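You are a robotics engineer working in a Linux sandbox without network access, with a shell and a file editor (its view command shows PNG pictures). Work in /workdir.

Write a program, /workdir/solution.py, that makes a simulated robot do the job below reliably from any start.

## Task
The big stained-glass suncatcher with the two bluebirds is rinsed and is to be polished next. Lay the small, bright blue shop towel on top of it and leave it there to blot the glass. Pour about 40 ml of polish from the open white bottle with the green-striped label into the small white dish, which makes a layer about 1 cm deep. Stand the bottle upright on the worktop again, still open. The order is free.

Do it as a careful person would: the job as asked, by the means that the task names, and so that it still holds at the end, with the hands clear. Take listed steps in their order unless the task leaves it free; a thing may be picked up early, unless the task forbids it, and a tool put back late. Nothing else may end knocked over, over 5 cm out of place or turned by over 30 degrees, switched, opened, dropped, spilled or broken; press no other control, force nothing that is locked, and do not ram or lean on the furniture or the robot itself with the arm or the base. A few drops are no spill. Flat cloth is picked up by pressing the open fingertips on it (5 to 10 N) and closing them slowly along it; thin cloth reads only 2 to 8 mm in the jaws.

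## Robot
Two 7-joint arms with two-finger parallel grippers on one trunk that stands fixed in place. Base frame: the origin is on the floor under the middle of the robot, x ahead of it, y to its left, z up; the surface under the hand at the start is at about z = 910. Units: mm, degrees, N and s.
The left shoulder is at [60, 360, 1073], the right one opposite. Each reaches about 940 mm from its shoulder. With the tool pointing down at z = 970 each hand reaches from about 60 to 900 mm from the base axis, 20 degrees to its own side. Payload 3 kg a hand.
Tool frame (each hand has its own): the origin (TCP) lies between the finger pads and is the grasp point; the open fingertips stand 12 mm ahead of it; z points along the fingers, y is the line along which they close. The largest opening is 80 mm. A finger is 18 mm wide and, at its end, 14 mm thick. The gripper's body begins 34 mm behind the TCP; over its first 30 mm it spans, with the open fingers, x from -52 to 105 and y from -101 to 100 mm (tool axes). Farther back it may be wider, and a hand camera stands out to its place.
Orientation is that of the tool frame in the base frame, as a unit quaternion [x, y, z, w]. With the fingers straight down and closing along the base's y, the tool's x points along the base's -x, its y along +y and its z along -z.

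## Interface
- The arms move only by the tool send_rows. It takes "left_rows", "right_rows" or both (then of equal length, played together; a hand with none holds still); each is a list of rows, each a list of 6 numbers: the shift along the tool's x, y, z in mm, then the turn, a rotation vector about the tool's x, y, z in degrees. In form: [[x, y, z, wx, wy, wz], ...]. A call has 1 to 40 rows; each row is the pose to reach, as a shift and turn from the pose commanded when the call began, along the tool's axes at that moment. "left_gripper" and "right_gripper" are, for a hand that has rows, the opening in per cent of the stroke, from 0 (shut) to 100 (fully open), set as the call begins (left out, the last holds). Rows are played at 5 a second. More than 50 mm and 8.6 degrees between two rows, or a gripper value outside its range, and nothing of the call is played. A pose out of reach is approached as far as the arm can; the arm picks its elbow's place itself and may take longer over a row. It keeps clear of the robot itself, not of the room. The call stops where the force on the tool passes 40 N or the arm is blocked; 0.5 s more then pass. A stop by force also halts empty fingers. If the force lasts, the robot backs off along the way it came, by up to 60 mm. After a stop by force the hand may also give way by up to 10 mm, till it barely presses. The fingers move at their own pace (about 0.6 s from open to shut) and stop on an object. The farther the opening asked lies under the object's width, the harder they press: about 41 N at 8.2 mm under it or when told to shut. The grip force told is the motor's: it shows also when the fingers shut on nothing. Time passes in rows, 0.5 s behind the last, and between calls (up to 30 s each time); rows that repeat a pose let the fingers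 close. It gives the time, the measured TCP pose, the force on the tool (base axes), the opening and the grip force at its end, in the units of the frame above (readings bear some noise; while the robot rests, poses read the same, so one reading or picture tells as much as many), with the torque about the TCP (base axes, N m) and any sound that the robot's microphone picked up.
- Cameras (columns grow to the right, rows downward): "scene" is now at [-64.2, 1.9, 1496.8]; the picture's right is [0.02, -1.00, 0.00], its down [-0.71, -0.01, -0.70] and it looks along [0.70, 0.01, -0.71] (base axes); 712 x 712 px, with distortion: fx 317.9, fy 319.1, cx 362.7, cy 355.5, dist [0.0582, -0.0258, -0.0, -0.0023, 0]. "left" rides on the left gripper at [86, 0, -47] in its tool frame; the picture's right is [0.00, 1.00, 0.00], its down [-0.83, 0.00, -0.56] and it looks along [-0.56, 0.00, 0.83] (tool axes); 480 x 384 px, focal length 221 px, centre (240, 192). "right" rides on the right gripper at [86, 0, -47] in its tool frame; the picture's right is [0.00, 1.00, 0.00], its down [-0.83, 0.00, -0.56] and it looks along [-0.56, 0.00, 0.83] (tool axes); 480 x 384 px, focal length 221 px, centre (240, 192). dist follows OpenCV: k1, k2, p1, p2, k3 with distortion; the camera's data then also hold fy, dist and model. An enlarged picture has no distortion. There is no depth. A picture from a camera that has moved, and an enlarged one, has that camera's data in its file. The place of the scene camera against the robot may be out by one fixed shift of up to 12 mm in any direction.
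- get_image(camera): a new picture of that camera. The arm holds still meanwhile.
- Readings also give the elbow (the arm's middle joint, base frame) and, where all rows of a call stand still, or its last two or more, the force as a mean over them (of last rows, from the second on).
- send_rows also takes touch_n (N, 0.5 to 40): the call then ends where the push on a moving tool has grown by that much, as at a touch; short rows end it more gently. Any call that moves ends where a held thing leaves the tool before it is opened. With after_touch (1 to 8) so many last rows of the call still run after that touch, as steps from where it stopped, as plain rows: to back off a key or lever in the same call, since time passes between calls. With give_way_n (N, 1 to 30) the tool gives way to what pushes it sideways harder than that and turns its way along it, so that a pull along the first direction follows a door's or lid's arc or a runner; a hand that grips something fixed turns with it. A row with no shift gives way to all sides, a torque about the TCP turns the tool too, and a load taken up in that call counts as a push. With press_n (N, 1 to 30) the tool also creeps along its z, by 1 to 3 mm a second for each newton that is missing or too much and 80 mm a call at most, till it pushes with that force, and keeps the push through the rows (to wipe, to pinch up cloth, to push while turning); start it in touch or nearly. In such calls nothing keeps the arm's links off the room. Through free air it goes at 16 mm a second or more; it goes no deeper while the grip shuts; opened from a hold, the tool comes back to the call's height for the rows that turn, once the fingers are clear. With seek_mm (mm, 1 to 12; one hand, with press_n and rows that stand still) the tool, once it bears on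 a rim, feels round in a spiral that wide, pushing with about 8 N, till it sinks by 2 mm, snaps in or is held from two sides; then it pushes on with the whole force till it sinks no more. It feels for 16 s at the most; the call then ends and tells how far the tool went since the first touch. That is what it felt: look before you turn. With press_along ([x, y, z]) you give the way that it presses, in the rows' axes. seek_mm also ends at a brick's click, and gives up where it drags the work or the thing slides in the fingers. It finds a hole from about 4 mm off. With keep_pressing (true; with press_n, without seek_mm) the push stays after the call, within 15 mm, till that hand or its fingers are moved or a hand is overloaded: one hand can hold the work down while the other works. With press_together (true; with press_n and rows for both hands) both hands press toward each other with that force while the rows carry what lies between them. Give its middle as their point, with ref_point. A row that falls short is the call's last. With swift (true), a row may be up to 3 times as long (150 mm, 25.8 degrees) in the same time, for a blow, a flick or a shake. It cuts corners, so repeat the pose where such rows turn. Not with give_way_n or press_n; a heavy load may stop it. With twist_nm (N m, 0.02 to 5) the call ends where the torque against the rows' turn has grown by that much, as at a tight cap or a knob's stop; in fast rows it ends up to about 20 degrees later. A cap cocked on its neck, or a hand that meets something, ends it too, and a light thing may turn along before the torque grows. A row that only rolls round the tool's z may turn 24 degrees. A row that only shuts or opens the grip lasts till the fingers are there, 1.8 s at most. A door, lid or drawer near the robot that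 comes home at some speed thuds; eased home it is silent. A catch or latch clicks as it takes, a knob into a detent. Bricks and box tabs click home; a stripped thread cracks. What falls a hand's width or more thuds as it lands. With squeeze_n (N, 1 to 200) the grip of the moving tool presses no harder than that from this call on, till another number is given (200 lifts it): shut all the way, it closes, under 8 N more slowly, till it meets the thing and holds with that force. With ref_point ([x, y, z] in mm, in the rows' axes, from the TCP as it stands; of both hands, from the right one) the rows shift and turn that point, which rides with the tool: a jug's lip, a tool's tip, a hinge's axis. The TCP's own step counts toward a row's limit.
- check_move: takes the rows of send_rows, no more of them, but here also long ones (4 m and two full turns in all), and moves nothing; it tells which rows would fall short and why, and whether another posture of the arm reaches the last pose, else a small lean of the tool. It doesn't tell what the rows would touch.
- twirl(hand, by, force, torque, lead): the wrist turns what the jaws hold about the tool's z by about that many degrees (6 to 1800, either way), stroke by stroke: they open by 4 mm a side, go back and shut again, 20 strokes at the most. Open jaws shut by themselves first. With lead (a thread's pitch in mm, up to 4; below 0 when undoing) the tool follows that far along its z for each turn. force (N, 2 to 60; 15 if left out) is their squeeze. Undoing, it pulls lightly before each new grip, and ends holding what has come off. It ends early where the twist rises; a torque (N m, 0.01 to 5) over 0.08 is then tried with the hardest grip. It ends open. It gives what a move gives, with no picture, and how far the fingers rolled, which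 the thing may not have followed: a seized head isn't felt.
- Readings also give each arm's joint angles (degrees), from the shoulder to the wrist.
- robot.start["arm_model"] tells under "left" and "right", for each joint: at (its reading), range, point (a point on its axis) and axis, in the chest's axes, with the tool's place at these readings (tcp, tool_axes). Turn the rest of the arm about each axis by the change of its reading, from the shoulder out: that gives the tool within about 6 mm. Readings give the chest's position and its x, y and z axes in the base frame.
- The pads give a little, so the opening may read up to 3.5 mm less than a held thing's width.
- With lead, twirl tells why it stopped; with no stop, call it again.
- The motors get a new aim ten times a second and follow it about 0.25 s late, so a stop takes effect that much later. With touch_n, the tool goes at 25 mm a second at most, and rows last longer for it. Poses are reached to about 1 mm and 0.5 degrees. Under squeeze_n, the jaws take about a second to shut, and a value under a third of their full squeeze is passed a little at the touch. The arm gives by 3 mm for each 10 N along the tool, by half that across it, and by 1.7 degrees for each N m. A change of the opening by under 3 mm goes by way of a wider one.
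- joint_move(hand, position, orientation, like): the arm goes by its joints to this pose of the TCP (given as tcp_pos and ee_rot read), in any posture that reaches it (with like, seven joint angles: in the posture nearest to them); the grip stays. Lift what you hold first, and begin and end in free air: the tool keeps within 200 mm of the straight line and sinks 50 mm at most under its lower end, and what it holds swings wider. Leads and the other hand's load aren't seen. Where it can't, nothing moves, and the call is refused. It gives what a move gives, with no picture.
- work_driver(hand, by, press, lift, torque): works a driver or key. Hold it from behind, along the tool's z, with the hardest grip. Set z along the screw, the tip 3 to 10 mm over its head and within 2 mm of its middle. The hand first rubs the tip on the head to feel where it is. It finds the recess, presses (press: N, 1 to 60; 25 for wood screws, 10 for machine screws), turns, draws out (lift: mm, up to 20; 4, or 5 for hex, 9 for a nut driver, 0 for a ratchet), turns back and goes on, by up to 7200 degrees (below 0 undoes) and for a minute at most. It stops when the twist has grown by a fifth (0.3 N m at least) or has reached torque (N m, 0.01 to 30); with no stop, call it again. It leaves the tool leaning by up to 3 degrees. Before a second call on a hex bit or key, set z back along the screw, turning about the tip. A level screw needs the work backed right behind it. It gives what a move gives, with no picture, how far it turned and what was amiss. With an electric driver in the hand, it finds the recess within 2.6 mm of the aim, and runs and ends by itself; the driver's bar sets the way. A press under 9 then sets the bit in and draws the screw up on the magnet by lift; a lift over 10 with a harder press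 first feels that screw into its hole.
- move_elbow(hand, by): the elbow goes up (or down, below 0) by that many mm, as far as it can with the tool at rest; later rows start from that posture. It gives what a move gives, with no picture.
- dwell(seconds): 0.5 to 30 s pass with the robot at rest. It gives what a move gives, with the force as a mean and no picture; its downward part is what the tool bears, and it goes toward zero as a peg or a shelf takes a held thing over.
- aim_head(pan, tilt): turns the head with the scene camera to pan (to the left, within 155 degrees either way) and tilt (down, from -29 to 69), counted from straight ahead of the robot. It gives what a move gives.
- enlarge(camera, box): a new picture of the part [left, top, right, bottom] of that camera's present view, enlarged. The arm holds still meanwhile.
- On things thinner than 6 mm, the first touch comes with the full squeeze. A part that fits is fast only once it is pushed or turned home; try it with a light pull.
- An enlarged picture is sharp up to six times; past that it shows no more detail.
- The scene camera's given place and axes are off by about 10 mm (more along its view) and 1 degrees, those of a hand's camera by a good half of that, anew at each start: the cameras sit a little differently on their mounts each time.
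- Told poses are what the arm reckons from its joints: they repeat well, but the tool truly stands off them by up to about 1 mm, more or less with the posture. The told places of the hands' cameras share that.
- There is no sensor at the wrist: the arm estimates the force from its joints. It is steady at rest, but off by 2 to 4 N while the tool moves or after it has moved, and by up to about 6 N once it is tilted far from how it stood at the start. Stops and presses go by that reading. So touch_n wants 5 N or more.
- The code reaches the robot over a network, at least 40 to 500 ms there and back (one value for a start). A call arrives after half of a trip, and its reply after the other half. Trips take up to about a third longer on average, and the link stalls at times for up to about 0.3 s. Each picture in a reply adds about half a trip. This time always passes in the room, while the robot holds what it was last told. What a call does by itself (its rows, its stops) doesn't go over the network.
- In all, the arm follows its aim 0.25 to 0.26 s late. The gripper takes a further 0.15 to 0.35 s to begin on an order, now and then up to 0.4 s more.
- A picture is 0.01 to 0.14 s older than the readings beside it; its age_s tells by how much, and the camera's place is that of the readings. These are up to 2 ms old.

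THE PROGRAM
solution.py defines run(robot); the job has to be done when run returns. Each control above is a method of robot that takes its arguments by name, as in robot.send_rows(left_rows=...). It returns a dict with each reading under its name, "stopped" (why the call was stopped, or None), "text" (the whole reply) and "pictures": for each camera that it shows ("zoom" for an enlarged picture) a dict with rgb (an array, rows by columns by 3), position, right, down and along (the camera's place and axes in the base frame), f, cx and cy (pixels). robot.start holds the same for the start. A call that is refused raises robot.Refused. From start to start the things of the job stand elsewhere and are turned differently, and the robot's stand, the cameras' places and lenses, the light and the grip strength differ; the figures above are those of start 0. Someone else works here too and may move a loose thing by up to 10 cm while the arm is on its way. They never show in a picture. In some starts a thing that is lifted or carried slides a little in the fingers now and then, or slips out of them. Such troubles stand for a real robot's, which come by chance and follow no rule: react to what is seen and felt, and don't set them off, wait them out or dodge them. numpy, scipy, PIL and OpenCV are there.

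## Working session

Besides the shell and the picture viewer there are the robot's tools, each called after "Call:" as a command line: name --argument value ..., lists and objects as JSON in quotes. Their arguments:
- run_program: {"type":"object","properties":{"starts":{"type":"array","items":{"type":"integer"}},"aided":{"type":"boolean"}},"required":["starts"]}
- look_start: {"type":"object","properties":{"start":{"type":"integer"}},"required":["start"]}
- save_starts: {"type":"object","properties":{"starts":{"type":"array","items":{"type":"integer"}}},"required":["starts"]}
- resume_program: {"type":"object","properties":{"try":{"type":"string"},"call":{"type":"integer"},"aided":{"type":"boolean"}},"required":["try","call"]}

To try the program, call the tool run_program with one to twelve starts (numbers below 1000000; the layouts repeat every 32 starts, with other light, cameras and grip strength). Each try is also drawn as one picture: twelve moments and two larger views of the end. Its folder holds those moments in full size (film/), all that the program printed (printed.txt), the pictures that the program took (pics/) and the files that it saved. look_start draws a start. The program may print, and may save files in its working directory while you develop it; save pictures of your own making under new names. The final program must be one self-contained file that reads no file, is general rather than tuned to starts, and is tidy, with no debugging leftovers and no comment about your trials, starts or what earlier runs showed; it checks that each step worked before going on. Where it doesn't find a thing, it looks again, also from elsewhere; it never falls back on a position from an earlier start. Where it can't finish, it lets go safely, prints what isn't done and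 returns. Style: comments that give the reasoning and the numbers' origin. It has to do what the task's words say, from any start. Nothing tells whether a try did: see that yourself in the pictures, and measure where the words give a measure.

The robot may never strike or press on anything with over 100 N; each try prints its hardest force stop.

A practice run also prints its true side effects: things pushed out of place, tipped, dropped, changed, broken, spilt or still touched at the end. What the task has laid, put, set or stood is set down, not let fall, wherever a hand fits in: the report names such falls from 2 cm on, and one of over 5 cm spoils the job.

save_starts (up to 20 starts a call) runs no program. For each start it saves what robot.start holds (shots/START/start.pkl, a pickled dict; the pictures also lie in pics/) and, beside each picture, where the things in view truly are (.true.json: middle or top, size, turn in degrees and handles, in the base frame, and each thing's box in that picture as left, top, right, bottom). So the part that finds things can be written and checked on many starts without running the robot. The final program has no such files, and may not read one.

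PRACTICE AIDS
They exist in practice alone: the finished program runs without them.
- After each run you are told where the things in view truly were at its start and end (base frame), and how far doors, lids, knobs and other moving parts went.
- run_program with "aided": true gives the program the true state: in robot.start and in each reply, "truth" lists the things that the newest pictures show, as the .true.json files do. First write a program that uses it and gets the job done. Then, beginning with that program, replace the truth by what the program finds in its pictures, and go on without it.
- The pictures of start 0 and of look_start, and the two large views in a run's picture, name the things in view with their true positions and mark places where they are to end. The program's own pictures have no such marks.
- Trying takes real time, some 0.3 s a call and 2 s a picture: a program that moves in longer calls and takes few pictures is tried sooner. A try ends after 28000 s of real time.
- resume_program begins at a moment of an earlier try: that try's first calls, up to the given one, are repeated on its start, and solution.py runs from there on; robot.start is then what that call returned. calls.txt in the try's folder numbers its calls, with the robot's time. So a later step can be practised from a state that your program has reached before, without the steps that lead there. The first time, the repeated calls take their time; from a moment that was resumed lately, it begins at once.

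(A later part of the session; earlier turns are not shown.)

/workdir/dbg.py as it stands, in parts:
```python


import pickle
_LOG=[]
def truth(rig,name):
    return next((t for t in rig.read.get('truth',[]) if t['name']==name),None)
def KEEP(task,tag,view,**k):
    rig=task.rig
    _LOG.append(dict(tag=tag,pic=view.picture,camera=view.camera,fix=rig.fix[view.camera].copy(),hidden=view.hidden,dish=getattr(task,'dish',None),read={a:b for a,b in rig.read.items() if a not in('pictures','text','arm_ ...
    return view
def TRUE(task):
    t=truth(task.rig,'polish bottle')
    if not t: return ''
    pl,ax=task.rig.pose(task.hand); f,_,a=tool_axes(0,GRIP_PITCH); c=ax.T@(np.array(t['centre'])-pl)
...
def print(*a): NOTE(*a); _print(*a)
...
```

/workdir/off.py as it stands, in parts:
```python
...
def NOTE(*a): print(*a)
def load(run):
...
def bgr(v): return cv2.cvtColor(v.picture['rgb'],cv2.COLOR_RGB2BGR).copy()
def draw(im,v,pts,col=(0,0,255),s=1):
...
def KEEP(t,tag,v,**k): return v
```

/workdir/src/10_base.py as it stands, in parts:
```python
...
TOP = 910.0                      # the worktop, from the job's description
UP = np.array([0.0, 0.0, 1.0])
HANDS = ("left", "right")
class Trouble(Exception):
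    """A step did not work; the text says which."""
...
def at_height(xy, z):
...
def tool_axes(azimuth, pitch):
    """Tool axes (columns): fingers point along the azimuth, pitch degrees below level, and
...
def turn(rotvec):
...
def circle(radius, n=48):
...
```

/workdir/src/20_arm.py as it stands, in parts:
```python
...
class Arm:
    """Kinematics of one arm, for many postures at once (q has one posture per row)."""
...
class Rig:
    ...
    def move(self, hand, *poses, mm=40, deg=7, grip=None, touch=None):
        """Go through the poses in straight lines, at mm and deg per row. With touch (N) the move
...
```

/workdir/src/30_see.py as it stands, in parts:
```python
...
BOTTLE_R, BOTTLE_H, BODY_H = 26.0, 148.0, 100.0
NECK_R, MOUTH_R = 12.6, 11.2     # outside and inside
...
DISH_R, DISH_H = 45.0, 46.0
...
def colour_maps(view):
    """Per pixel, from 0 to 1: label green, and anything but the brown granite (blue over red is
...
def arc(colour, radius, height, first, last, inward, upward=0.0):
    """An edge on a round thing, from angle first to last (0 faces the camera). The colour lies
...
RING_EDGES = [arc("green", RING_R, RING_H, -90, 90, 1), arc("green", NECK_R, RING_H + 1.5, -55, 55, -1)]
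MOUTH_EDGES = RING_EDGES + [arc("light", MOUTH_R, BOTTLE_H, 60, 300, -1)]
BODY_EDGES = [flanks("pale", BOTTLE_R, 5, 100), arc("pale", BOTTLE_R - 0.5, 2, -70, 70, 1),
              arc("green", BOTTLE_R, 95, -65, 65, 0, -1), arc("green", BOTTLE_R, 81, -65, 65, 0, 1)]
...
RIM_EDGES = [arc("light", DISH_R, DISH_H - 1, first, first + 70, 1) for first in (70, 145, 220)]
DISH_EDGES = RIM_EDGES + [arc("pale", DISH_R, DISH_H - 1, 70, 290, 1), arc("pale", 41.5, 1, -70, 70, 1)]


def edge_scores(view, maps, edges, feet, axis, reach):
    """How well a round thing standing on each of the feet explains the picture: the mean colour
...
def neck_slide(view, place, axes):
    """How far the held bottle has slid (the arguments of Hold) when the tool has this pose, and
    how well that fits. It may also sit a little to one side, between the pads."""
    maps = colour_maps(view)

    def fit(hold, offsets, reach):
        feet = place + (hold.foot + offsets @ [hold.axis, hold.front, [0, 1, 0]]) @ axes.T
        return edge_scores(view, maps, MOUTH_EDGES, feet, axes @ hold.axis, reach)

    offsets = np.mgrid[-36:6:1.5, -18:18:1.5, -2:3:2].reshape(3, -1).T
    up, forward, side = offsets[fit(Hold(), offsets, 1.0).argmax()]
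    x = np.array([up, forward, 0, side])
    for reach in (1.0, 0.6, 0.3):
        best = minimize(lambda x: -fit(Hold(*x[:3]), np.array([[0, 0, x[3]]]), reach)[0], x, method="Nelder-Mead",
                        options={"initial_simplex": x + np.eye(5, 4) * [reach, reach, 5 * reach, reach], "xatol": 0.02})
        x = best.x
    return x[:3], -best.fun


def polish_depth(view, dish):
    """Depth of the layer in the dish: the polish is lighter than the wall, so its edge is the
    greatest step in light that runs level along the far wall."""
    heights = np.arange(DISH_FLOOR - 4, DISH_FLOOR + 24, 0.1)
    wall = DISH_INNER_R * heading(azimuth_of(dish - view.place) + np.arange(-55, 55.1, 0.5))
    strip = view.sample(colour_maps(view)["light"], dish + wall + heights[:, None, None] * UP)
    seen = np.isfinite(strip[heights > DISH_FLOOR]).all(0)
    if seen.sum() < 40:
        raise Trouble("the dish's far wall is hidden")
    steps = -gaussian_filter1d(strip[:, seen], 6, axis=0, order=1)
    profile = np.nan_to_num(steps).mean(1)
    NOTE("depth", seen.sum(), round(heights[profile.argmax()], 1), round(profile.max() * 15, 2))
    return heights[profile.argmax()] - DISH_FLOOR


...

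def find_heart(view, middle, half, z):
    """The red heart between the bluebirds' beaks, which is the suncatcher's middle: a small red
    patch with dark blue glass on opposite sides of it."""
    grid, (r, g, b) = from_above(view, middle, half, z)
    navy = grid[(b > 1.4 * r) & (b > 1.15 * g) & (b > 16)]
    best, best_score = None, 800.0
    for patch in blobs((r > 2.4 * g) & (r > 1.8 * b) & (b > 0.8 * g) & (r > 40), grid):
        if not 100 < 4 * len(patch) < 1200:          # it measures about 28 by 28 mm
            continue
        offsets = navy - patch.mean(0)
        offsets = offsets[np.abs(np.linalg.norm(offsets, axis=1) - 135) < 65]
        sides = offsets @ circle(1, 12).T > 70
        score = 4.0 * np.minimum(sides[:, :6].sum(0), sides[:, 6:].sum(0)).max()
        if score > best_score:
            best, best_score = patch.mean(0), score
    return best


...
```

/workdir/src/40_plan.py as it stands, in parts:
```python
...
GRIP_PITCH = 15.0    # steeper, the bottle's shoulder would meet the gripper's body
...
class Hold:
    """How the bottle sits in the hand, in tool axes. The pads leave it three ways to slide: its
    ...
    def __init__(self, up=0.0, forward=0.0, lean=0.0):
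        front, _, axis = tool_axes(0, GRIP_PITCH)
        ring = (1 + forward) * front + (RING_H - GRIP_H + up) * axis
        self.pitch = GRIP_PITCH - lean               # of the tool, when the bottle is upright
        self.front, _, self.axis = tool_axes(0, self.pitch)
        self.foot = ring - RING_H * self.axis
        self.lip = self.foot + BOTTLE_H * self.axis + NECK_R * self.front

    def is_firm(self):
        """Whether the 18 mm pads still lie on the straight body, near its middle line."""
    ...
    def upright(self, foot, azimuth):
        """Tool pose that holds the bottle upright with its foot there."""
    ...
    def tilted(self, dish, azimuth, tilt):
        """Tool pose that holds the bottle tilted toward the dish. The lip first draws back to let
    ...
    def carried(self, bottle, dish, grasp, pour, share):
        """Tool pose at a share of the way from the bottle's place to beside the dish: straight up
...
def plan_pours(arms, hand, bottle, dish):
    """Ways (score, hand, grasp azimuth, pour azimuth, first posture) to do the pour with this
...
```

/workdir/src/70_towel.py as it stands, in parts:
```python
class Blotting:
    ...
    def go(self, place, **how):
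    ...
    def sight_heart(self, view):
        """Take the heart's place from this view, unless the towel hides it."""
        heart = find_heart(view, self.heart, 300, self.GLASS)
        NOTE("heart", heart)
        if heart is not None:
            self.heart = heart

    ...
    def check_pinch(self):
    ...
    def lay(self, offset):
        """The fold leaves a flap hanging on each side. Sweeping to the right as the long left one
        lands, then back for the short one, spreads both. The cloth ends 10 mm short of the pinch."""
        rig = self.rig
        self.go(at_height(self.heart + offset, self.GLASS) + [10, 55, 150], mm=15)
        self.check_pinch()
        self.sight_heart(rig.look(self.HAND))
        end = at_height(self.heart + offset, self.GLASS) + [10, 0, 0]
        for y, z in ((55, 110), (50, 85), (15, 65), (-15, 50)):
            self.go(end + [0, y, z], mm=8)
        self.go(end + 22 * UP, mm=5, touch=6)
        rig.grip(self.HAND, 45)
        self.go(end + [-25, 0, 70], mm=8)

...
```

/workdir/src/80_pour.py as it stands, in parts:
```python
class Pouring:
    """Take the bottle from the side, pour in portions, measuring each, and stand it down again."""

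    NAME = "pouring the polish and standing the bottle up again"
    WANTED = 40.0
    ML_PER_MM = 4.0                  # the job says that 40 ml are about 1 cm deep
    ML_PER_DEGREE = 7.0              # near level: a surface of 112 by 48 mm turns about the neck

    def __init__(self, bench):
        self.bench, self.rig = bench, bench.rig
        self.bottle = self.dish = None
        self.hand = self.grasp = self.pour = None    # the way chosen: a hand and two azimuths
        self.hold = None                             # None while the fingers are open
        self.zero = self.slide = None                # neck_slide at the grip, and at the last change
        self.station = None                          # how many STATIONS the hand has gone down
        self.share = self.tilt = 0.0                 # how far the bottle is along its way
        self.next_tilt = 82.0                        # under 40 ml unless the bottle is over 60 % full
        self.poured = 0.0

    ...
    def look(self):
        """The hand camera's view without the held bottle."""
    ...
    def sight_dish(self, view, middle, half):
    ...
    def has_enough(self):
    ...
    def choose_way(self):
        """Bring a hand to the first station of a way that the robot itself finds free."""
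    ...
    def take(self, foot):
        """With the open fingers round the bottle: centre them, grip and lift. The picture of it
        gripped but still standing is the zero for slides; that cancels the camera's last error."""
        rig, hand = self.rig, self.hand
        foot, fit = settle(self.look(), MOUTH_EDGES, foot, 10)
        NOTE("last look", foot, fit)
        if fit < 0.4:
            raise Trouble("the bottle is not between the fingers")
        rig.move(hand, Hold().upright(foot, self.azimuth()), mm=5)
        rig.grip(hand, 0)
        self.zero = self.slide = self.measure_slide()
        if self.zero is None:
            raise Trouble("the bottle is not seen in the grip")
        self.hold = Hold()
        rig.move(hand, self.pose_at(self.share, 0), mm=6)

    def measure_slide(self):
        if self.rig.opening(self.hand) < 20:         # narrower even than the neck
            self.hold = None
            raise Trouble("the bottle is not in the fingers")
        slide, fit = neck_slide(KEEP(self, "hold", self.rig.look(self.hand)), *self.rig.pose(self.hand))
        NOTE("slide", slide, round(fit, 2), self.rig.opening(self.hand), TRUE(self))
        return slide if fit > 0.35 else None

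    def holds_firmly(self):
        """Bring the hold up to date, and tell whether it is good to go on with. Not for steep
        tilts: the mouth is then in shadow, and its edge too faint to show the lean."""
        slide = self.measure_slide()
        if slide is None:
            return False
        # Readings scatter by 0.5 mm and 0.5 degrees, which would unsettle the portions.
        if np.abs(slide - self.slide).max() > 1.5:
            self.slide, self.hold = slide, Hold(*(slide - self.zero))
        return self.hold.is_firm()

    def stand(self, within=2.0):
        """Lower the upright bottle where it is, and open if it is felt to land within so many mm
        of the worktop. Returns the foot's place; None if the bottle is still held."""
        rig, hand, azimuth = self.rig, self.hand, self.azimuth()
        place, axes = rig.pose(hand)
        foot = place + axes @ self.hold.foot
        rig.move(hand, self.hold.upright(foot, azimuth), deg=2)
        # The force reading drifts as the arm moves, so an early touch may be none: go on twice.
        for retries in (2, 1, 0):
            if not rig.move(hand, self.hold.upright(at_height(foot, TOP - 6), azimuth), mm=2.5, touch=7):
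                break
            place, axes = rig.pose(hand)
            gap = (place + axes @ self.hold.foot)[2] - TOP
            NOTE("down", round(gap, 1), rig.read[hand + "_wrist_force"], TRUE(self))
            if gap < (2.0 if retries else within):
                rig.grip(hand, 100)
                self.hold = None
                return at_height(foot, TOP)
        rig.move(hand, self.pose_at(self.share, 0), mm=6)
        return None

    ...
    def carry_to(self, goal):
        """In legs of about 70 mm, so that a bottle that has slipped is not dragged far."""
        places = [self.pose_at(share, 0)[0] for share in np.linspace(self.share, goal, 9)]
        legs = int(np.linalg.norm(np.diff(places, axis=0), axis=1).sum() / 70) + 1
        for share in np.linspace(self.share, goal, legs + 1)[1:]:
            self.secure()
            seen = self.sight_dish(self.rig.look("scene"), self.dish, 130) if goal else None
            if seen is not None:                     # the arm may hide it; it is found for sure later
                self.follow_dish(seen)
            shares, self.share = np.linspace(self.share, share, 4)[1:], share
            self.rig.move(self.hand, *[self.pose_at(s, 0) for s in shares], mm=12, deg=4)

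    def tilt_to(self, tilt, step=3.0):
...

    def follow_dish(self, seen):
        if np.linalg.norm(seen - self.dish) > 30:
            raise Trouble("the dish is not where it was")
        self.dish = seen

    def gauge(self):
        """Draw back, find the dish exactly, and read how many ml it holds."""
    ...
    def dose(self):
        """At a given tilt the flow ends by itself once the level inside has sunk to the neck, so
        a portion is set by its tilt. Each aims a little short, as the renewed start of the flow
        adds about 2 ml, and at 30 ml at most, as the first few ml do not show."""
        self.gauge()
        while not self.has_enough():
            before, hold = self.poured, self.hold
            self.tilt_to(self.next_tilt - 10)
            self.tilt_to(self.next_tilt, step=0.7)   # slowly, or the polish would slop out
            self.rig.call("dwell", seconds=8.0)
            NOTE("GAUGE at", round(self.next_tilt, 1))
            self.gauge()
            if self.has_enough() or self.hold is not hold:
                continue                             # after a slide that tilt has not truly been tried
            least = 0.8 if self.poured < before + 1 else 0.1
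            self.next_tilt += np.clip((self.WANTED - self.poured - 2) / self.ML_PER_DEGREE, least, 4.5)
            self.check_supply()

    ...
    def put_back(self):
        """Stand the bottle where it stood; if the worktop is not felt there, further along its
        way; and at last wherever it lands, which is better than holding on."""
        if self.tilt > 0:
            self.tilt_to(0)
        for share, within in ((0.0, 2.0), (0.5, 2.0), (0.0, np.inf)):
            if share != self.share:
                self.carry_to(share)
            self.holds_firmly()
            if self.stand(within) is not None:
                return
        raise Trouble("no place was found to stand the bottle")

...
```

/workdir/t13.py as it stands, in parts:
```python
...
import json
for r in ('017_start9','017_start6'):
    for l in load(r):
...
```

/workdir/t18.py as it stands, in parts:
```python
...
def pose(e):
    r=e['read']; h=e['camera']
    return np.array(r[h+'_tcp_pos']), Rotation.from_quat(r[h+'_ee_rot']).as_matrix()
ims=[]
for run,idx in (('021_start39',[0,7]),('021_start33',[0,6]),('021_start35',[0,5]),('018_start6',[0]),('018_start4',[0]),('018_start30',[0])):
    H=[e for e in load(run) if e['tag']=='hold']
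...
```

```bash
cd /workdir && cat > t19.py <<'E'
from off import *
import time
def pose(e):
    r=e['read']; h=e['camera']
    return np.array(r[h+'_tcp_pos']), Rotation.from_quat(r[h+'_ee_rot']).as_matrix()
A=RING_EDGES+[arc("light", MOUTH_R, BOTTLE_H, 90, 270, -1),arc("light", MOUTH_R, BOTTLE_H, -90, 90, -1)]
B=A+[arc("light", 12.9, BOTTLE_H, 60, 300, 1)]
C=B+[arc("light", MOUTH_R, 127, 120, 240, -1)]
def neck2(view, place, axes,E1,E2):
    maps = colour_maps(view)
    def fit(E,hold, offsets, reach):
        feet = place + (hold.foot + offsets @ [hold.axis, hold.front, [0, 1, 0]]) @ axes.T
        return edge_scores(view, maps, E, feet, axes @ hold.axis, reach)
    def refine(x):
        for reach in (1.0, 0.6, 0.3):
            best = minimize(lambda x: -fit(E2,Hold(*x[:3]), np.array([[0, 0, x[3]]]), reach)[0], x, method="Nelder-Mead",
                        options={"initial_simplex": x + np.eye(5, 4) * [reach, reach, 5 * reach, reach], "xatol": 0.02})
            x = best.x
        return -best.fun,x
    offsets = np.mgrid[-36:6:1.5, -18:18:1.0, -2:2.1:1].reshape(3, -1).T
    leans=np.arange(-15,16,3.)
    S=np.array([fit(E1,Hold(lean=l),offsets,0.8) for l in leans])
    i,j=np.unravel_index(S.argmax(),S.shape)
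    h=Hold(lean=leans[i]); f,_,a=tool_axes(0,GRIP_PITCH); d=offsets[j,0]*h.axis+offsets[j,1]*h.front
    far=np.linalg.norm(offsets-offsets[j],axis=1)>8
    sc,x=refine(np.array([d@a,d@f,leans[i],offsets[j,2]]))
    return x[:3],sc,S.max(),S[:,far].max()
for run,idx in (('021_start39',[0,3,4,8,9,10,11,12,13,14,16]),('021_start33',[0,4,8,10,14]),('018_start6',[0,4,12,22,54]),('018_start4',[0,2,8,14,18]),('017_start6',[0,8,14,24])):
    H=[e for e in load(run) if e['tag']=='hold']
    print(run,len(H))
    for i in idx:
        e=H[i];v=e['v']; pl,ax=pose(e)
        s,f=neck_slide(v,pl,ax); o='%2d %s %.2f'%(i,np.round(s,1),f)
        for E1,E2 in ((A,A),(B,B),(C,A)):
            x,sc,c1,c2=neck2(v,pl,ax,E1,E2); o+=' | %s %.2f (%.2f %.2f)'%(np.round(x,1),sc,c1,c2)
        print(o)
E
python t19.py
```

```text
021_start39 26
 0 [0.1 0.1 0.2] 0.79 | [0.1 0.1 0.1] 0.80 (0.84 0.57) | [-0.   0.1  0.5] 0.83 (0.87 0.38) | [0.1 0.1 0. ] 0.80 (0.86 0.44)
 3 [-4.4  3.3  5.3] 0.82 | [-4.4  3.3  5.2] 0.84 (0.87 0.56) | [-4.5  3.3  5.5] 0.79 (0.85 0.40) | [-4.4  3.3  5.2] 0.84 (0.86 0.32)
 4 [-7.7  6.6  7.1] 0.81 | [-7.7  6.5  7.6] 0.82 (0.89 0.55) | [-7.8  6.6  7.4] 0.80 (0.88 0.40) | [-7.7  6.5  7.6] 0.82 (0.88 0.42)
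 8 [-0.9  0.3  0.2] 0.79 | [-0.8  0.3 -0.2] 0.80 (0.85 0.58) | [-0.9  0.3  0.2] 0.82 (0.87 0.41) | [-0.8  0.3 -0.2] 0.80 (0.85 0.50)
 9 [-35.   -2.6  -6.2] 0.35 | [-1.3 -3.8 -0.4] 0.53 (0.64 0.53) | [-1.7 -3.3 -1.9] 0.57 (0.68 0.39) | [-1.3 -3.8 -0.5] 0.53 (0.66 0.43)
10 [-1.1 -3.7  0.3] 0.45 | [-1.  -3.7 -0. ] 0.54 (0.64 0.59) | [-1.3 -3.5 -0.8] 0.55 (0.65 0.41) | [-1.  -3.7 -0.1] 0.54 (0.66 0.48)
11 [-29.5  -5.6  -3.3] 0.35 | [-1.2 -4.1  0.3] 0.54 (0.63 0.54) | [-1.5 -4.   0.1] 0.58 (0.68 0.37) | [-1.2 -4.1  0.2] 0.54 (0.58 0.42)
12 [-20.4  -4.5   5.1] 0.41 | [-1.4 -4.5  0.4] 0.55 (0.64 0.57) | [-1.6 -4.5  0.4] 0.55 (0.63 0.40) | [-1.4 -4.6  0.5] 0.55 (0.62 0.49)
13 [-1.2 -2.4 -4.1] 0.51 | [-1.3 -2.4 -3.5] 0.59 (0.68 0.59) | [-1.6 -2.4 -2.5] 0.61 (0.73 0.43) | [-1.3 -2.4 -3.5] 0.59 (0.66 0.52)
14 [-0.9 -2.4 -3.8] 0.53 | [-0.9 -2.4 -3.4] 0.61 (0.67 0.60) | [-1.2 -2.4 -2.6] 0.57 (0.65 0.43) | [-0.9 -2.4 -3.4] 0.61 (0.65 0.49)
16 [-21.2   0.7  -0.7] 0.79 | [-21.3   0.6  -0.2] 0.81 (0.87 0.61) | [-21.6   0.6   0.7] 0.73 (0.80 0.44) | [-21.3   0.6  -0.2] 0.81 (0.82 0.42)
021_start33 17
 0 [0.2 0.3 0.7] 0.86 | [0.2 0.3 0.5] 0.88 (0.89 0.53) | [0.1 0.3 0.7] 0.88 (0.90 0.36) | [0.2 0.3 0.5] 0.88 (0.84 0.31)
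 4 [-0.2 -0.   0.4] 0.87 | [-0.2 -0.   0.4] 0.88 (0.88 0.48) | [-0.2  0.   0.9] 0.85 (0.87 0.34) | [-0.2 -0.   0.3] 0.88 (0.78 0.32)
 8 [-0.3 -0.1 -0.3] 0.86 | [-0.3 -0.1 -0. ] 0.86 (0.77 0.48) | [-0.3 -0.1  0.5] 0.84 (0.73 0.37) | [-0.3 -0.1 -0.1] 0.86 (0.68 0.29)
10 [-0.2  0.4 -0.2] 0.86 | [-0.2  0.4  0.2] 0.86 (0.85 0.48) | [-0.3  0.4  0.5] 0.83 (0.79 0.34) | [-0.2  0.4  0.1] 0.86 (0.72 0.29)
14 [-0.   0.5  1. ] 0.86 | [-0.   0.5  0.6] 0.88 (0.89 0.51) | [-0.2  0.6  0.7] 0.85 (0.87 0.36) | [-0.   0.5  0.6] 0.88 (0.85 0.32)
018_start6 60
 0 [ 0.4  0.2 -0.6] 0.83 | [ 0.4  0.2 -0.1] 0.84 (0.89 0.54) | [0.3 0.2 0.1] 0.84 (0.91 0.38) | [ 0.4  0.2 -0.1] 0.84 (0.89 0.35)
 4 [-0.1 -0.1 -1.3] 0.85 | [-0.  -0.2 -0.4] 0.84 (0.90 0.53) | [-0.2 -0.2 -0. ] 0.85 (0.91 0.37) | [-0.1 -0.2 -0.3] 0.85 (0.91 0.38)
12 [-0.8 -1.4 -4.9] 0.82 | [-0.8 -1.5 -5.1] 0.84 (0.88 0.54) | [-1.  -1.4 -4.5] 0.85 (0.90 0.39) | [-0.8 -1.5 -5.1] 0.84 (0.88 0.32)
22 [-1.2 -1.6 -5.3] 0.82 | [-1.2 -1.6 -5.2] 0.83 (0.88 0.56) | [-1.4 -1.6 -4.6] 0.84 (0.90 0.41) | [-1.2 -1.6 -5.2] 0.83 (0.87 0.34)
54 [-0.6 -0.3 -0.2] 0.83 | [-0.7 -0.3  0.4] 0.84 (0.88 0.57) | [-0.7 -0.3  0.4] 0.82 (0.85 0.42) | [-0.7 -0.3  0.4] 0.84 (0.86 0.36)
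018_start4 28
 0 [ 0.3 -1.1 -1. ] 0.84 | [ 0.3 -1.2  0.2] 0.86 (0.94 0.57) | [ 0.3 -1.2  0.3] 0.86 (0.94 0.40) | [ 0.3 -1.2  0.2] 0.86 (0.85 0.38)
 2 [ 0.5 -0.4 -1.1] 0.83 | [ 0.4 -0.5  0. ] 0.85 (0.90 0.56) | [ 0.5 -0.5 -0. ] 0.85 (0.92 0.39) | [ 0.4 -0.5  0.1] 0.85 (0.78 0.37)
 8 [ 0.6 -0.3 -0.6] 0.87 | [ 0.6 -0.3 -0. ] 0.88 (0.93 0.59) | [ 0.5 -0.3  0.2] 0.85 (0.90 0.42) | [ 0.6 -0.3  0.2] 0.88 (0.79 0.36)
14 [ 0.4 -0.2 -0.9] 0.84 | [ 0.4 -0.3 -0.4] 0.83 (0.91 0.64) | [ 0.3 -0.3 -0.4] 0.80 (0.89 0.45) | [ 0.4 -0.3 -0.3] 0.83 (0.79 0.39)
18 [ 0.6 -0.6 -2.6] 0.81 | [ 0.7 -0.7 -1. ] 0.82 (0.89 0.57) | [ 0.6 -0.7 -0.3] 0.75 (0.81 0.38) | [ 0.6 -0.7 -0.9] 0.82 (0.80 0.43)
017_start6 26
 0 [ 3.1 -0.7 -0.4] 0.84 | [ 3.1 -0.7  0. ] 0.85 (0.88 0.51) | [ 2.9 -0.6 -0.1] 0.84 (0.87 0.36) | [ 3.1 -0.7  0.1] 0.85 (0.83 0.35)
 8 [-22.8  -8.7   0.3] 0.79 | [-22.8  -8.7   0.3] 0.81 (0.88 0.66) | [-23.   -8.7   0.6] 0.78 (0.84 0.59) | [-22.9  -8.7   0.3] 0.81 (0.86 0.49)
14 [ 3. -0. -1.] 0.84 | [ 2.9 -0.1 -0.1] 0.83 (0.89 0.52) | [ 2.8  0.  -0.3] 0.83 (0.91 0.38) | [ 3.  -0.1 -0.1] 0.83 (0.89 0.39)
24 [-22.1  -0.7  -0.5] 0.75 | [-22.2  -0.8   0.3] 0.77 (0.88 0.63) | [-22.3  -0.7   0.4] 0.78 (0.90 0.44) | [-22.2  -0.7   0.3] 0.77 (0.86 0.42)
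```

```bash
cd /workdir && grep -n "get_image" runs/021_start39/calls.txt | head -14 | cut -c1-100; ls runs/021_start39/pics | grep png | head -20; grep -c heart runs/021_start3*/notes.txt; grep -h heart runs/021_start3*/notes.txt runs/018*/notes.txt
```

```text
5:5 8.9 s get_image
8:8 15.3 s get_image
10:10 19.5 s get_image
12:12 24.6 s get_image
14:14 27.9 s get_image
18:18 36.9 s get_image
19:19 37.4 s get_image
23:23 45.4 s get_image
25:25 47.3 s get_image
33:33 64.6 s get_image
46:46 92.0 s get_image
47:47 92.4 s get_image
48:48 92.9 s get_image
50:50 95.3 s get_image
000_left.png
000_right.png
000_scene.png
006_scene.png
007_zoom.png
010_right.png
012_right.png
015_right.png
017_right.png
023_scene.png
024_scene.png
029_right.png
031_right.png
042_right.png
059_scene.png
060_scene.png
061_scene.png
062_zoom.png
063_scene.png
064_zoom.png
runs/021_start33/notes.txt:3
runs/021_start35/notes.txt:3
runs/021_start39/notes.txt:3
heart None
heart None
heart None
heart None
heart None
heart None
heart None
heart None
heart None
heart None
heart None
heart None
heart None
heart None
heart None
heart None
heart None
```

```bash
cd /workdir && cat > t20.py <<'E'
from off import *
P='runs/021_start39/pics/'
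ims=[cv2.imread(P+f) for f in ('029_right.png','031_right.png','042_right.png')]
H=[e for e in load('018_start4') if e['tag']=='hold']
for i in (12,14):
    e=H[i]; im=bgr(e['v']); draw(im,e['v'],e['dish']+circle(45,36)+45*UP); ims.append(im)
H=[e for e in load('018_start30') if e['tag']=='hold']
e=H[6]; im=bgr(e['v']); draw(im,e['v'],e['dish']+circle(45,36)+45*UP); ims.append(im)
cv2.imwrite('v/holds.png',np.vstack([np.hstack(ims[k:k+3]) for k in range(0,len(ims),3)]))
E
python t20.py
```

```text
(no output)
```

View /workdir/v/holds.png

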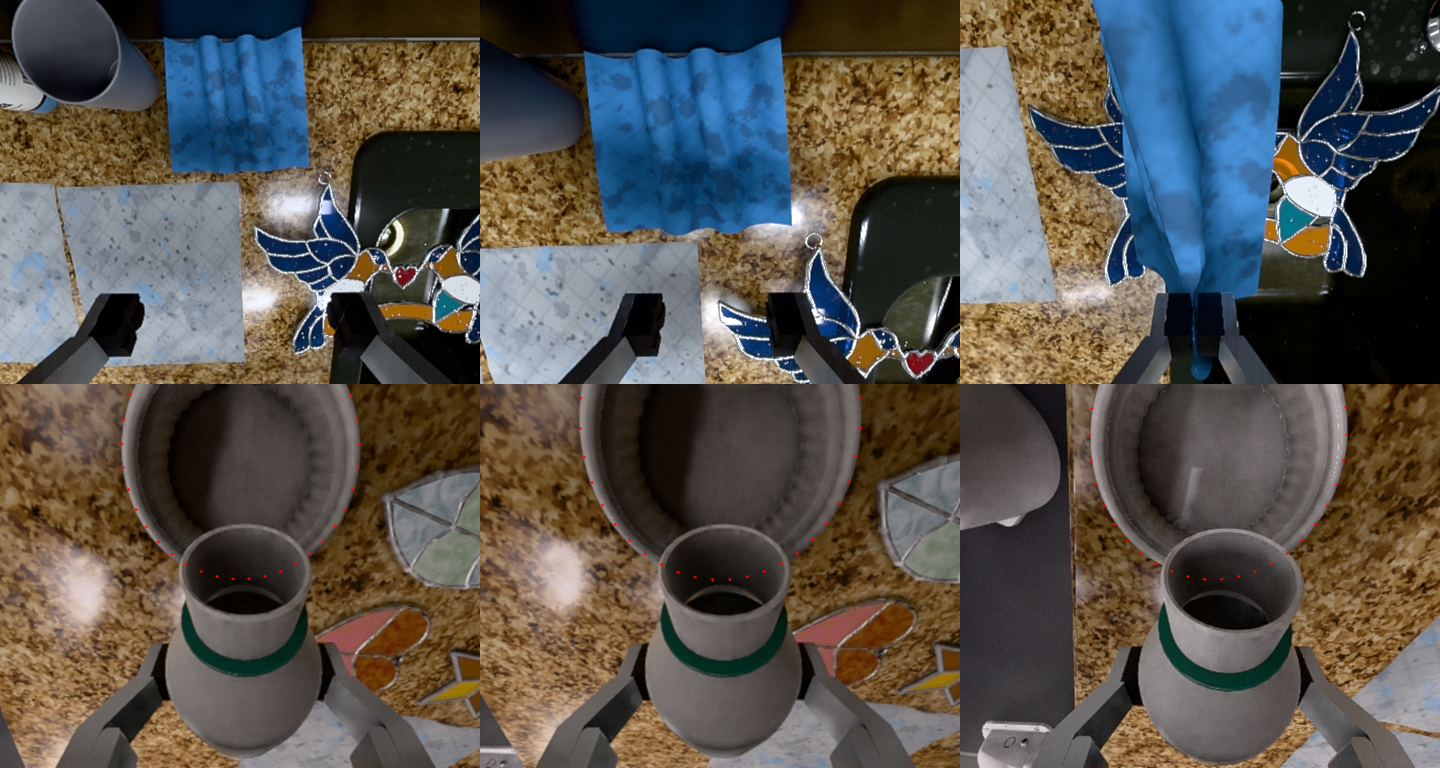

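```bash
cd /workdir && cat t2.py && python - <<'E'
import json,glob
for s in (0,1):
    for f in sorted(glob.glob(f'shots/{s}/pics/*scene*.true.json')):
        d=json.load(open(f)); d=d if isinstance(d,list) else d.get('things',d)
        for t in d:
            if 'worktop' in t['name'] or 'bluebird' in t['name']: print(s,t)
E
```

```text
for f in ('10_base','20_arm','30_see','40_plan'): exec(open(f'src/{f}.py').read())
import pickle,json,time
np.set_printoptions(precision=0,suppress=True,linewidth=150)
for s in range(32):
    st=pickle.load(open(f'shots/{s}/start.pkl','rb')); T={t['name']:t for t in json.load(open(f'shots/{s}/pics/000_scene.true.json'))['things']}
    B=at_height(T['polish bottle']['centre'],TOP);D=at_height(T['polish dish']['centre'],TOP)
    arms={h:Arm(st,h) for h in HANDS}
    t=time.time(); o=[plan_pours(arms,h,B,D) for h in HANDS]
    print(s,B[:2],D[:2],*[f'| {p[0][0]:.2f} {p[0][1]} {p[0][2]:.0f} {p[0][3]:.0f} {p[0][4]}' if p else '| -' for p in o])
print(time.time()-t, parked(arms['left']), parked(arms['right'])[2])
0 {'name': 'bluebird suncatcher', 'centre': [713.0, -232.0, 923.0], 'size': [391.0, 262.0, 5.0], 'yaw': -88.0, 'tilt': 0, 'foot_top_z': [920.0, 925.0], 'box': [379, 275, 511, 331]}
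0 {'name': 'granite worktop', 'top': [630.0, 572.0, 910.0], 'size': [1439.0, 705.0], 'yaw': -90.0, 'box': [-26, 249, 723, 450]}
1 {'name': 'bluebird suncatcher', 'centre': [663.0, -282.0, 923.0], 'size': [391.0, 262.0, 5.0], 'yaw': -88.0, 'tilt': 0, 'foot_top_z': [920.0, 925.0], 'box': [372, 278, 504, 339]}
1 {'name': 'granite worktop', 'top': [580.0, 522.0, 910.0], 'size': [1439.0, 705.0], 'yaw': -90.0, 'box': [-51, 253, 768, 476]}
```

```bash
cd /workdir && cat > t21.py <<'E'
from off import *
import json
np.set_printoptions(precision=0,suppress=True,linewidth=150)
for s in range(32):
    st=pickle.load(open(f'shots/{s}/start.pkl','rb')); T={t['name']:t for t in json.load(open(f'shots/{s}/pics/000_scene.true.json'))['things']}
    B=at_height(T['polish bottle']['centre'],TOP);D=at_height(T['polish dish']['centre'],TOP); edge=T['granite worktop']['top'][0]-352.5
    arms={h:Arm(st,h) for h in HANDS}
    p=max((p for h in HANDS for p in plan_pours(arms,h,B,D)),key=lambda p:p[0])
    h=Hold(); F=np.array([ (lambda pa: pa[0]+pa[1]@h.foot)(h.carried(B,D,p[2],p[3],np.array(x))) for x in np.linspace(0,1,21)])
    pl,ax=h.tilted(D,p[3],30); f30=pl+ax@h.foot
    print(s,'B',B[:2]-[edge,0],'D',D[:2]-[edge,0],'%.2f'%p[0],p[1],p[2],p[3],'min',F[:,0].min()-edge,'end',round(F[-1,0]-edge),'len %.0f'%np.linalg.norm(np.diff(F,axis=0),axis=1).sum())
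E
python t21.py | sed 's/\([0-9]\.[0-9]\)[0-9]\{3,\}/\1/g'
```

```text
0 B [128. 330.] D [146. 234.] 1.04 right 99.0 135.0 min 127.5 end 211 len 235
1 B [ 50. -32.] D [ 70. 283.] 0.83 right 165.0 165.0 min 49.5 end 159 len 311
2 B [ 68. 161.] D [ 64. 304.] 0.64 right 150.0 150.0 min 68.5 end 144 len 123
3 B [ 98. 225.] D [140. 356.] 0.81 right 135.0 135.0 min 97.5 end 205 len 126
4 B [ 62. 167.] D [186. 682.] 1.20 left 105.0 105.0 min 62.5 end 209 len 451
5 B [142. 186.] D [168. 340.] 0.92 right 135.0 135.0 min 141.5 end 233 len 127
6 B [194. 107.] D [ 72. 244.] 1.14 right 114.0 150.0 min 151.1 end 151 len 101
7 B [ 60. 108.] D [ 54. 337.] 0.82 right 150.0 150.0 min 60.5 end 133 len 197
8 B [46. -9.] D [ 44. 181.] 1.20 right 165.0 165.0 min 46.5 end 132 len 187
9 B [216. 253.] D [190. 368.] 1.03 left 120.0 120.0 min 215.5 end 236 len 41
10 B [76. 65.] D [112. 350.] 0.86 right 150.0 150.0 min 75.5 end 191 len 266
11 B [178. 115.] D [112. 241.] 1.09 right 117.0 135.0 min 176.5 end 177 len 61
12 B [82. 59.] D [182. 319.] 0.96 left 102.0 120.0 min 82.5 end 229 len 232
13 B [200.  48.] D [130. 424.] 0.71 left -120.0 -120.0 min 176.5 end 176 len 473
14 B [98. -9.] D [ 36. 344.] 0.60 right 168.0 150.0 min 98.5 end 115 len 307
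15 B [ 72. 141.] D [ 80. 321.] 0.97 right 150.0 150.0 min 72.5 end 160 len 160
16 B [200. 262.] D [ 76. 299.] 0.73 right 132.0 150.0 min 156.1 end 156 len 44
17 B [142. 289.] D [164. 499.] 1.02 left 135.0 135.0 min 141.5 end 230 len 170
18 B [224. 219.] D [200. 369.] 1.06 left 102.0 120.0 min 223.5 end 245 len 74
19 B [216.  75.] D [186. 422.] 0.75 left -120.0 -120.0 min 216.5 end 232 len 449
20 B [38. -6.] D [158. 327.] 0.95 right 135.0 135.0 min 37.5 end 223 len 326
21 B [210. -10.] D [184. 360.] 0.99 left -120.0 -120.0 min 209.5 end 230 len 472
22 B [176. 149.] D [ 94. 356.] 0.82 right 135.0 135.0 min 158.5 end 159 len 143
23 B [160. 182.] D [ 58. 371.] 0.71 right 135.0 135.0 min 122.5 end 123 len 130
24 B [220. 129.] D [136. 428.] 0.75 left -120.0 -120.0 min 182.5 end 182 len 395
25 B [222. 214.] D [ 90. 302.] 0.82 right 132.0 150.0 min 170.1 end 170 len 66
26 B [ 44. 307.] D [152. 297.] 0.73 right 114.0 150.0 min 44.5 end 231 len 255
27 B [ 94. 130.] D [ 96. 513.] 0.41 left 165.0 165.0 min 93.5 end 185 len 371
28 B [70. 82.] D [200. 380.] 0.80 left -135.0 -135.0 min 70.5 end 265 len 447
29 B [130. 154.] D [78. 38.] 1.10 left -132.0 -150.0 min 130.5 end 158 len 75
30 B [ 68. 179.] D [ 76. 416.] 0.06 left 105.0 105.0 min 67.5 end 99 len 152
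31 B [210.  26.] D [124. 465.] 0.43 left -120.0 -120.0 min 169.5 end 170 len 535
```

```bash
cd /workdir && cp -r src src_old2 && python - <<'E'
def sub(p,a,b):
    s=open(p).read(); assert s.count(a)==1,(p,a,s.count(a)); open(p,'w').write(s.replace(a,b))
p='src/30_see.py'
sub(p,'''BODY_EDGES = [''','''HELD_EDGES = RING_EDGES + [arc("light", MOUTH_R, BOTTLE_H, 90, 270, -1), arc("light", MOUTH_R, BOTTLE_H, -90, 90, -1),
                           arc("light", NECK_R + 0.3, BOTTLE_H, 60, 300, 1)]
BODY_EDGES = [''')
sub(p,'''arc("pale", 41.5, 1, -70, 70, 1)]
''','''arc("pale", 41.5, 1, -70, 70, 1)]
BELOW_EDGES = [arc("pale", DISH_R, DISH_H - 1, first, first + 170, 1) for first in (0, 180)]
''')
sub(p,'''        return edge_scores(view, maps, MOUTH_EDGES, feet, axes @ hold.axis, reach)

    offsets = np.mgrid[-36:6:1.5, -18:18:1.5, -2:3:2].reshape(3, -1).T
    up, forward, side = offsets[fit(Hold(), offsets, 1.0).argmax()]
    x = np.array([up, forward, 0, side])
''','''        return edge_scores(view, maps, HELD_EDGES, feet, axes @ hold.axis, reach)

    offsets, leans = np.mgrid[-36:6:1.5, -18:18:1.0, -2:3:1.0].reshape(3, -1).T, np.arange(-16, 17, 4.0)
    scores = np.array([fit(Hold(lean=lean), offsets, 0.8) for lean in leans])
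    i, j = np.unravel_index(scores.argmax(), scores.shape)
    up, forward, side = offsets[j] @ turn([0, 0, leans[i]]).T     # from the leaning bottle's axes
    x = np.array([up, forward, leans[i], side])
''')
sub(p,'''def find_heart(view, middle, half, z):
    """The red heart between the bluebirds' beaks, which is the suncatcher's middle: a small red
    patch with dark blue glass on opposite sides of it."""
''','''def find_heart(view, middle, half, z, birds=2):
    """The red heart between the bluebirds' beaks, which is the suncatcher's middle: a small red
    patch with dark blue glass on opposite sides of it, or on one side if one bird may be hidden."""
''')
sub(p,'''        sides = offsets @ circle(1, 12).T > 70
        score = 4.0 * np.minimum(sides[:, :6].sum(0), sides[:, 6:].sum(0)).max()
''','''        areas = 4.0 * (offsets @ circle(1, 12).T > 70).sum(0)
        score = (np.minimum(areas, np.roll(areas, 6)) if birds == 2 else areas).max()
''')
p='src/40_plan.py'
sub(p,'''        self.pitch = GRIP_PITCH - lean               # of the tool, when the bottle is upright
''','''        self.up = up
        self.pitch = GRIP_PITCH - lean               # of the tool, when the bottle is upright
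''')
p='src/70_towel.py'
sub(p,'''        heart = find_heart(view, self.heart, 300, self.GLASS)
''','''        heart = find_heart(view, self.heart, 230, self.GLASS, birds=1)
''')
sub(p,'''        self.go(at_height(self.heart + offset, self.GLASS) + [10, 55, 150], mm=15)
        self.check_pinch()
        self.sight_heart(rig.look(self.HAND))
        end = at_height(self.heart + offset, self.GLASS) + [10, 0, 0]
        for y, z in ((55, 110), (50, 85), (15, 65), (-15, 50)):
''','''        # From 150 mm to the left the camera sees the heart past the hanging cloth.
        self.go(at_height(self.heart + offset, self.GLASS) + [10, 150, 150], mm=15)
        self.sight_heart(KEEP(self, "heart", rig.look(self.HAND)))
        end = at_height(self.heart + offset, self.GLASS) + [10, 0, 0]
        self.go(end + [0, 55, 150], mm=15)
        self.check_pinch()
        for y, z in ((55, 110), (50, 85), (15, 65), (-15, 50)):
''')
p='src/80_pour.py'
sub(p,'''        self.zero = self.slide = None                # neck_slide at the grip, and at the last change
''','''        self.zero = self.slide = None                # neck_slide at the grip, and at the last change
        self.zero_fit = None
''')
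sub(p,'''        self.share = self.tilt = 0.0                 # how far the bottle is along its way
''','''        self.share = self.tilt = 0.0                 # how far the bottle is along its way
        self.rest = 0.0                              # the share at which it is to stand again
''')
sub(p,'''        self.zero = self.slide = self.measure_slide()
        if self.zero is None:
            raise Trouble("the bottle is not seen in the grip")
        self.hold = Hold()
''','''        self.zero, self.zero_fit = self.measure_slide()
        if self.zero_fit < 0.5:
            raise Trouble("the bottle is not seen in the grip")
        self.hold, self.slide = Hold(), self.zero
''')
sub(p,'''        return slide if fit > 0.35 else None
''','''        return slide, fit
''')
sub(p,'''        """Bring the hold up to date, and tell whether it is good to go on with. Not for steep
        tilts: the mouth is then in shadow, and its edge too faint to show the lean."""
        slide = self.measure_slide()
        if slide is None:
            return False
        # Readings scatter by 0.5 mm and 0.5 degrees, which would unsettle the portions.
        if np.abs(slide - self.slide).max() > 1.5:
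            self.slide, self.hold = slide, Hold(*(slide - self.zero))
        return self.hold.is_firm()
''','''        """Bring the hold up to date, and tell whether it is good to go on with. A bottle that
        leans back hides its ring, which lowers the fit and leaves the lean unsure."""
        slide, fit = self.measure_slide()
        # Readings scatter by 0.5 mm and 0.5 degrees, which would unsettle the portions.
        if fit > 0.45 and np.abs(slide - self.slide).max() > 1.5:
            self.slide, self.hold = slide, Hold(*(slide - self.zero))
        return fit > 0.8 * self.zero_fit and self.hold.is_firm()
''')
sub(p,'''        # The force reading drifts as the arm moves, so an early touch may be none: go on twice.
        for retries in (2, 1, 0):
            if not rig.move(hand, self.hold.upright(at_height(foot, TOP - 6), azimuth), mm=2.5, touch=7):
''','''        lowest = self.hold.upright(at_height(foot, TOP - 6 + min(self.hold.up, 0)), azimuth)
        # The force reading drifts as the arm moves, so an early touch may be none: go on twice.
        for retries in (2, 1, 0):
            if not rig.move(hand, lowest, mm=2.5, touch=7):
''')
sub(p,'''            seen = self.sight_dish(self.rig.look("scene"), self.dish, 130) if goal else None
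            if seen is not None:                     # the arm may hide it; it is found for sure later
                self.follow_dish(seen)
''','''            if goal == 1:
                self.watch_dish()
''')
sub(p,'''    def follow_dish(self, seen):
        if np.linalg.norm(seen - self.dish) > 30:
            raise Trouble("the dish is not where it was")
        self.dish = seen
''','''    def watch_dish(self):
        """The arm or the bottle may hide the dish on the way; it is found for sure before a pour."""
        seen = self.sight_dish(self.rig.look("scene"), self.dish, 130)
        if seen is None:
            seen = self.sight_dish(self.look(), self.dish, 130)
        if seen is not None:
            self.follow_dish(seen)

    def follow_dish(self, seen):
        moved, self.dish = np.linalg.norm(seen - self.dish), seen
        if moved > 30:
            self.rest = self.share                   # the way back may now lead through the dish
            raise Trouble("the dish is not where it was")

    def dish_is_below(self):
        """From over the dish about half of its rim is in the picture."""
        view = KEEP(self, "below", self.look())
        score = edge_scores(view, colour_maps(view), BELOW_EDGES, self.dish[None], UP, 4.0)[0]
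        NOTE("below", round(score, 2))
        return score > 0.15
''')
sub(p,'''        self.gauge()
        while not self.has_enough():
            before, hold = self.poured, self.hold
            self.tilt_to(self.next_tilt - 10)
''','''        self.gauge()
        while not self.has_enough():
            self.tilt_to(self.FIRST_TILT - 10)
            if not self.dish_is_below():
                self.gauge()
            before, hold = self.poured, self.hold
            self.tilt_to(self.next_tilt - 10)
''')
sub(p,'''        self.next_tilt = 82.0                        # under 40 ml unless the bottle is over 60 % full
''','''        self.next_tilt = self.FIRST_TILT
''')
sub(p,'''    ML_PER_DEGREE =''','''    FIRST_TILT = 82.0                # gives under 40 ml unless the bottle is over 60 % full
    ML_PER_DEGREE =''')
sub(p,'''        for share, within in ((0.0, 2.0), (0.5, 2.0), (0.0, np.inf)):''','''        for share, within in ((self.rest, 2.0), (0.5, 2.0), (0.0, np.inf)):''')
sub(p,'''        self.share = self.tilt = 0.0
        self.choose_way()''','''        self.share = self.tilt = self.rest = 0.0
        self.choose_way()''')
E
cat > t22.py <<'E'
from off import *
def pose(e):
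    r=e['read']; h=e['camera']
    return np.array(r[h+'_tcp_pos']), Rotation.from_quat(r[h+'_ee_rot']).as_matrix()
for run,idx in (('021_start39',[0,3,4,8,9,10,12,13,16]),('018_start6',[0,12]),('017_start6',[8,24])):
    H=[e for e in load(run) if e['tag']=='hold']
    for i in idx:
        e=H[i];s,f=neck_slide(e['v'],*pose(e)); print(run,i,np.round(s,1),round(f,2))
for run in ('018_start4','018_start30'):
    for e in load(run):
        if e['tag']=='hold' and pose(e)[1][2,2]<-0.98:
            v=e['v']; F=e['dish']+np.array([[0,0,0],[10,0,0],[0,10,0],[20,0,0],[0,20,0],[-20,0,0],[0,-20,0],[30,30,0]]); print(run,edge_scores(v,colour_maps(v),BELOW_EDGES,F,UP,4.0))
E
python t22.py; python -c "
from off import *
print(np.array([[10.,0,0]])@turn([0,0,10]).T); h=Hold(lean=10); f,_,a=tool_axes(0,GRIP_PITCH); d=10*h.axis; print(d@a,d@f)"
```

```text
021_start39 0 [-0.3  0.   4.6] 0.75
021_start39 3 [-4.5  3.3  5.5] 0.79
021_start39 4 [-7.8  6.6  7.4] 0.8
021_start39 8 [-0.9  0.3  0.4] 0.82
021_start39 9 [-1.7 -3.3 -1.9] 0.57
021_start39 10 [-1.3 -3.5 -0.6] 0.55
021_start39 12 [-1.6 -4.5  0.4] 0.55
021_start39 13 [-1.6 -2.4 -2.5] 0.61
021_start39 16 [-21.6   0.6   0.6] 0.73
018_start6 0 [ 0.3  0.2 -0. ] 0.84
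018_start6 12 [-1.  -1.4 -4.6] 0.85
017_start6 8 [-23.1  -8.7   0.7] 0.78
017_start6 24 [-22.3  -0.7   0.6] 0.78
018_start4 [ 0.44 -0.17  0.13 -0.21 -0.04  0.03 -0.09  0.04]
018_start4 [ 0.33 -0.16  0.11 -0.17 -0.07  0.03 -0.06  0.09]
018_start4 [ 0.39 -0.03  0.07  0.01 -0.11 -0.04  0.05  0.05]
018_start4 [ 0.39 -0.05  0.15  0.08 -0.09 -0.01  0.16 -0.03]
018_start30 [ 0.39  0.03  0.19 -0.01  0.03 -0.04  0.07 -0.02]
018_start30 [ 0.34  0.    0.22 -0.06 -0.01 -0.01 -0.02  0.02]
018_start30 [ 0.33 -0.02  0.2  -0.04 -0.02 -0.02  0.06 -0.01]
018_start30 [ 0.34 -0.01  0.17  0.08  0.01 -0.    0.09 -0.01]
[[9.85 1.74 0.  ]]
9.848077530122081 1.7364817766693035
```

```bash
cd /workdir && python - <<'E'
def sub(p,a,b):
    s=open(p).read(); assert s.count(a)==1,(p,a,s.count(a)); open(p,'w').write(s.replace(a,b))
p='src/30_see.py'
s=open(p).read()
a=s.index('    offsets, leans = np.mgrid'); b=s.index('def polish_depth')
s=s[:a]+'''    def refine(lean, offset):
        up, forward, side = turn([0, 0, lean]) @ offset          # from the leaning bottle's axes
        x = np.array([up, forward, lean, side])
        for reach in (1.0, 0.6, 0.3):
            simplex = x + np.eye(5, 4) * [reach, reach, 5 * reach, reach]
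            best = minimize(lambda x: -fit(Hold(*x[:3]), np.array([[0, 0, x[3]]]), reach)[0], x,
                            method="Nelder-Mead", options={"initial_simplex": simplex, "xatol": 0.02})
            x = best.x
        return x[:3], -best.fun

    offsets, leans = np.mgrid[-36:6:1.5, -18:18:1.0, -2:3:1.0].reshape(3, -1).T, np.arange(-15, 16, 3.0)
    scores = np.array([fit(Hold(lean=lean), offsets, 0.8) for lean in leans])
    # The mouth's inner and outer edges can be mixed up, so the three likeliest leans are refined.
    return max((refine(leans[k], offsets[scores[k].argmax()]) for k in np.argsort(-scores.max(1))[:3]),
               key=lambda result: result[1])


'''+s[b:]
open(p,'w').write(s)
sub('src/80_pour.py','return score > 0.15','return score > 0.2')
E
cat > t22.py <<'E'
from off import *
import time
def pose(e):
    r=e['read']; h=e['camera']
    return np.array(r[h+'_tcp_pos']), Rotation.from_quat(r[h+'_ee_rot']).as_matrix()
for run in ('021_start39','021_start33','021_start35','018_start4','018_start30'):
    H=[e for e in load(run) if e['tag']=='hold']; t=time.time()
    print(run,' '.join('%.0f/%.0f/%.1f:%.2f'%(*s,f) for s,f in (neck_slide(e['v'],*pose(e)) for e in H)),'%.1fs'%((time.time()-t)/len(H)))
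E
python t22.py; cat src/*.py dbg.py > solution.py && python -c "import solution"
```

```text
021_start39 -0/0/0.6:0.83 -0/-0/0.5:0.79 -3/3/3.7:0.80 -4/3/5.6:0.79 -8/7/7.5:0.80 -1/-0/0.2:0.79 -0/0/-0.2:0.78 -1/0/-0.1:0.82 -1/0/0.1:0.82 -2/-3/-1.9:0.57 -1/-3/-0.8:0.55 -2/-4/0.1:0.58 -2/-4/0.3:0.55 -2/-2/-2.5:0.61 -1/-2/-2.5:0.57 -1/-0/0.5:0.79 -22/1/0.7:0.73 -0/0/0.1:0.77 -0/0/0.4:0.79 -1/0/0.1:0.83 -1/0/0.4:0.83 -1/-0/0.2:0.83 -0/-0/0.6:0.78 -1/-0/0.1:0.77 -0/0/0.5:0.82 -0/0/0.6:0.82 1.2s
021_start33 0/0/0.7:0.88 -0/0/0.5:0.85 -0/-0/0.6:0.85 -0/0/0.7:0.85 -0/0/0.8:0.86 0/0/0.5:0.86 0/1/0.7:0.86 -0/0/0.5:0.84 -0/-0/0.3:0.84 -0/0/0.4:0.83 -0/0/0.6:0.83 -1/1/-0.3:0.86 -0/0/0.5:0.87 -0/0/0.7:0.86 -0/1/0.7:0.85 -0/1/0.5:0.86 -0/1/0.4:0.86 1.1s
021_start35 -0/1/0.0:0.83 -1/0/0.4:0.81 -0/1/0.3:0.81 0/0/0.4:0.82 -0/1/-0.1:0.83 0/0/0.2:0.83 0/0/-0.2:0.83 0/0/-0.5:0.83 -0/0/-0.1:0.83 0/0/-0.1:0.83 -1/0/-0.1:0.79 -0/-0/0.2:0.83 1.0s
018_start4 0/-1/0.3:0.86 -24/-0/0.5:0.82 0/-0/0.0:0.85 1/-1/-0.1:0.85 1/-1/0.1:0.86 0/-1/0.2:0.86 0/-1/0.2:0.86 0/-1/0.1:0.87 1/-0/0.1:0.85 0/-0/0.3:0.82 -0/-1/0.0:0.86 1/-0/0.1:0.83 1/-1/-0.3:0.79 1/-1/0.0:0.84 0/-0/-0.4:0.80 1/-1/0.0:0.83 0/-0/-1.0:0.79 1/-1/-0.2:0.83 1/-1/-0.3:0.75 1/-1/-0.1:0.81 0/-1/-0.2:0.86 0/-1/-0.3:0.82 0/-1/-0.3:0.83 0/-1/0.1:0.87 0/-1/-0.1:0.86 0/-1/-0.0:0.87 0/-1/-0.3:0.86 0/-1/-0.5:0.86 1.0s
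018_start30 -1/0/0.8:0.85 -1/-0/0.8:0.83 -1/1/0.1:0.82 -1/1/0.2:0.82 -1/0/-0.0:0.84 -1/0/0.5:0.83 -0/1/0.9:0.75 -1/0/-0.2:0.83 -1/-0/-0.1:0.78 -0/0/-0.0:0.83 -1/1/0.8:0.80 -1/0/-0.3:0.84 -0/0/0.9:0.76 -0/0/0.5:0.83 -1/-1/0.6:0.83 -1/-0/0.8:0.83 -1/-0/0.2:0.82 -1/-1/0.0:0.84 1.0s
```

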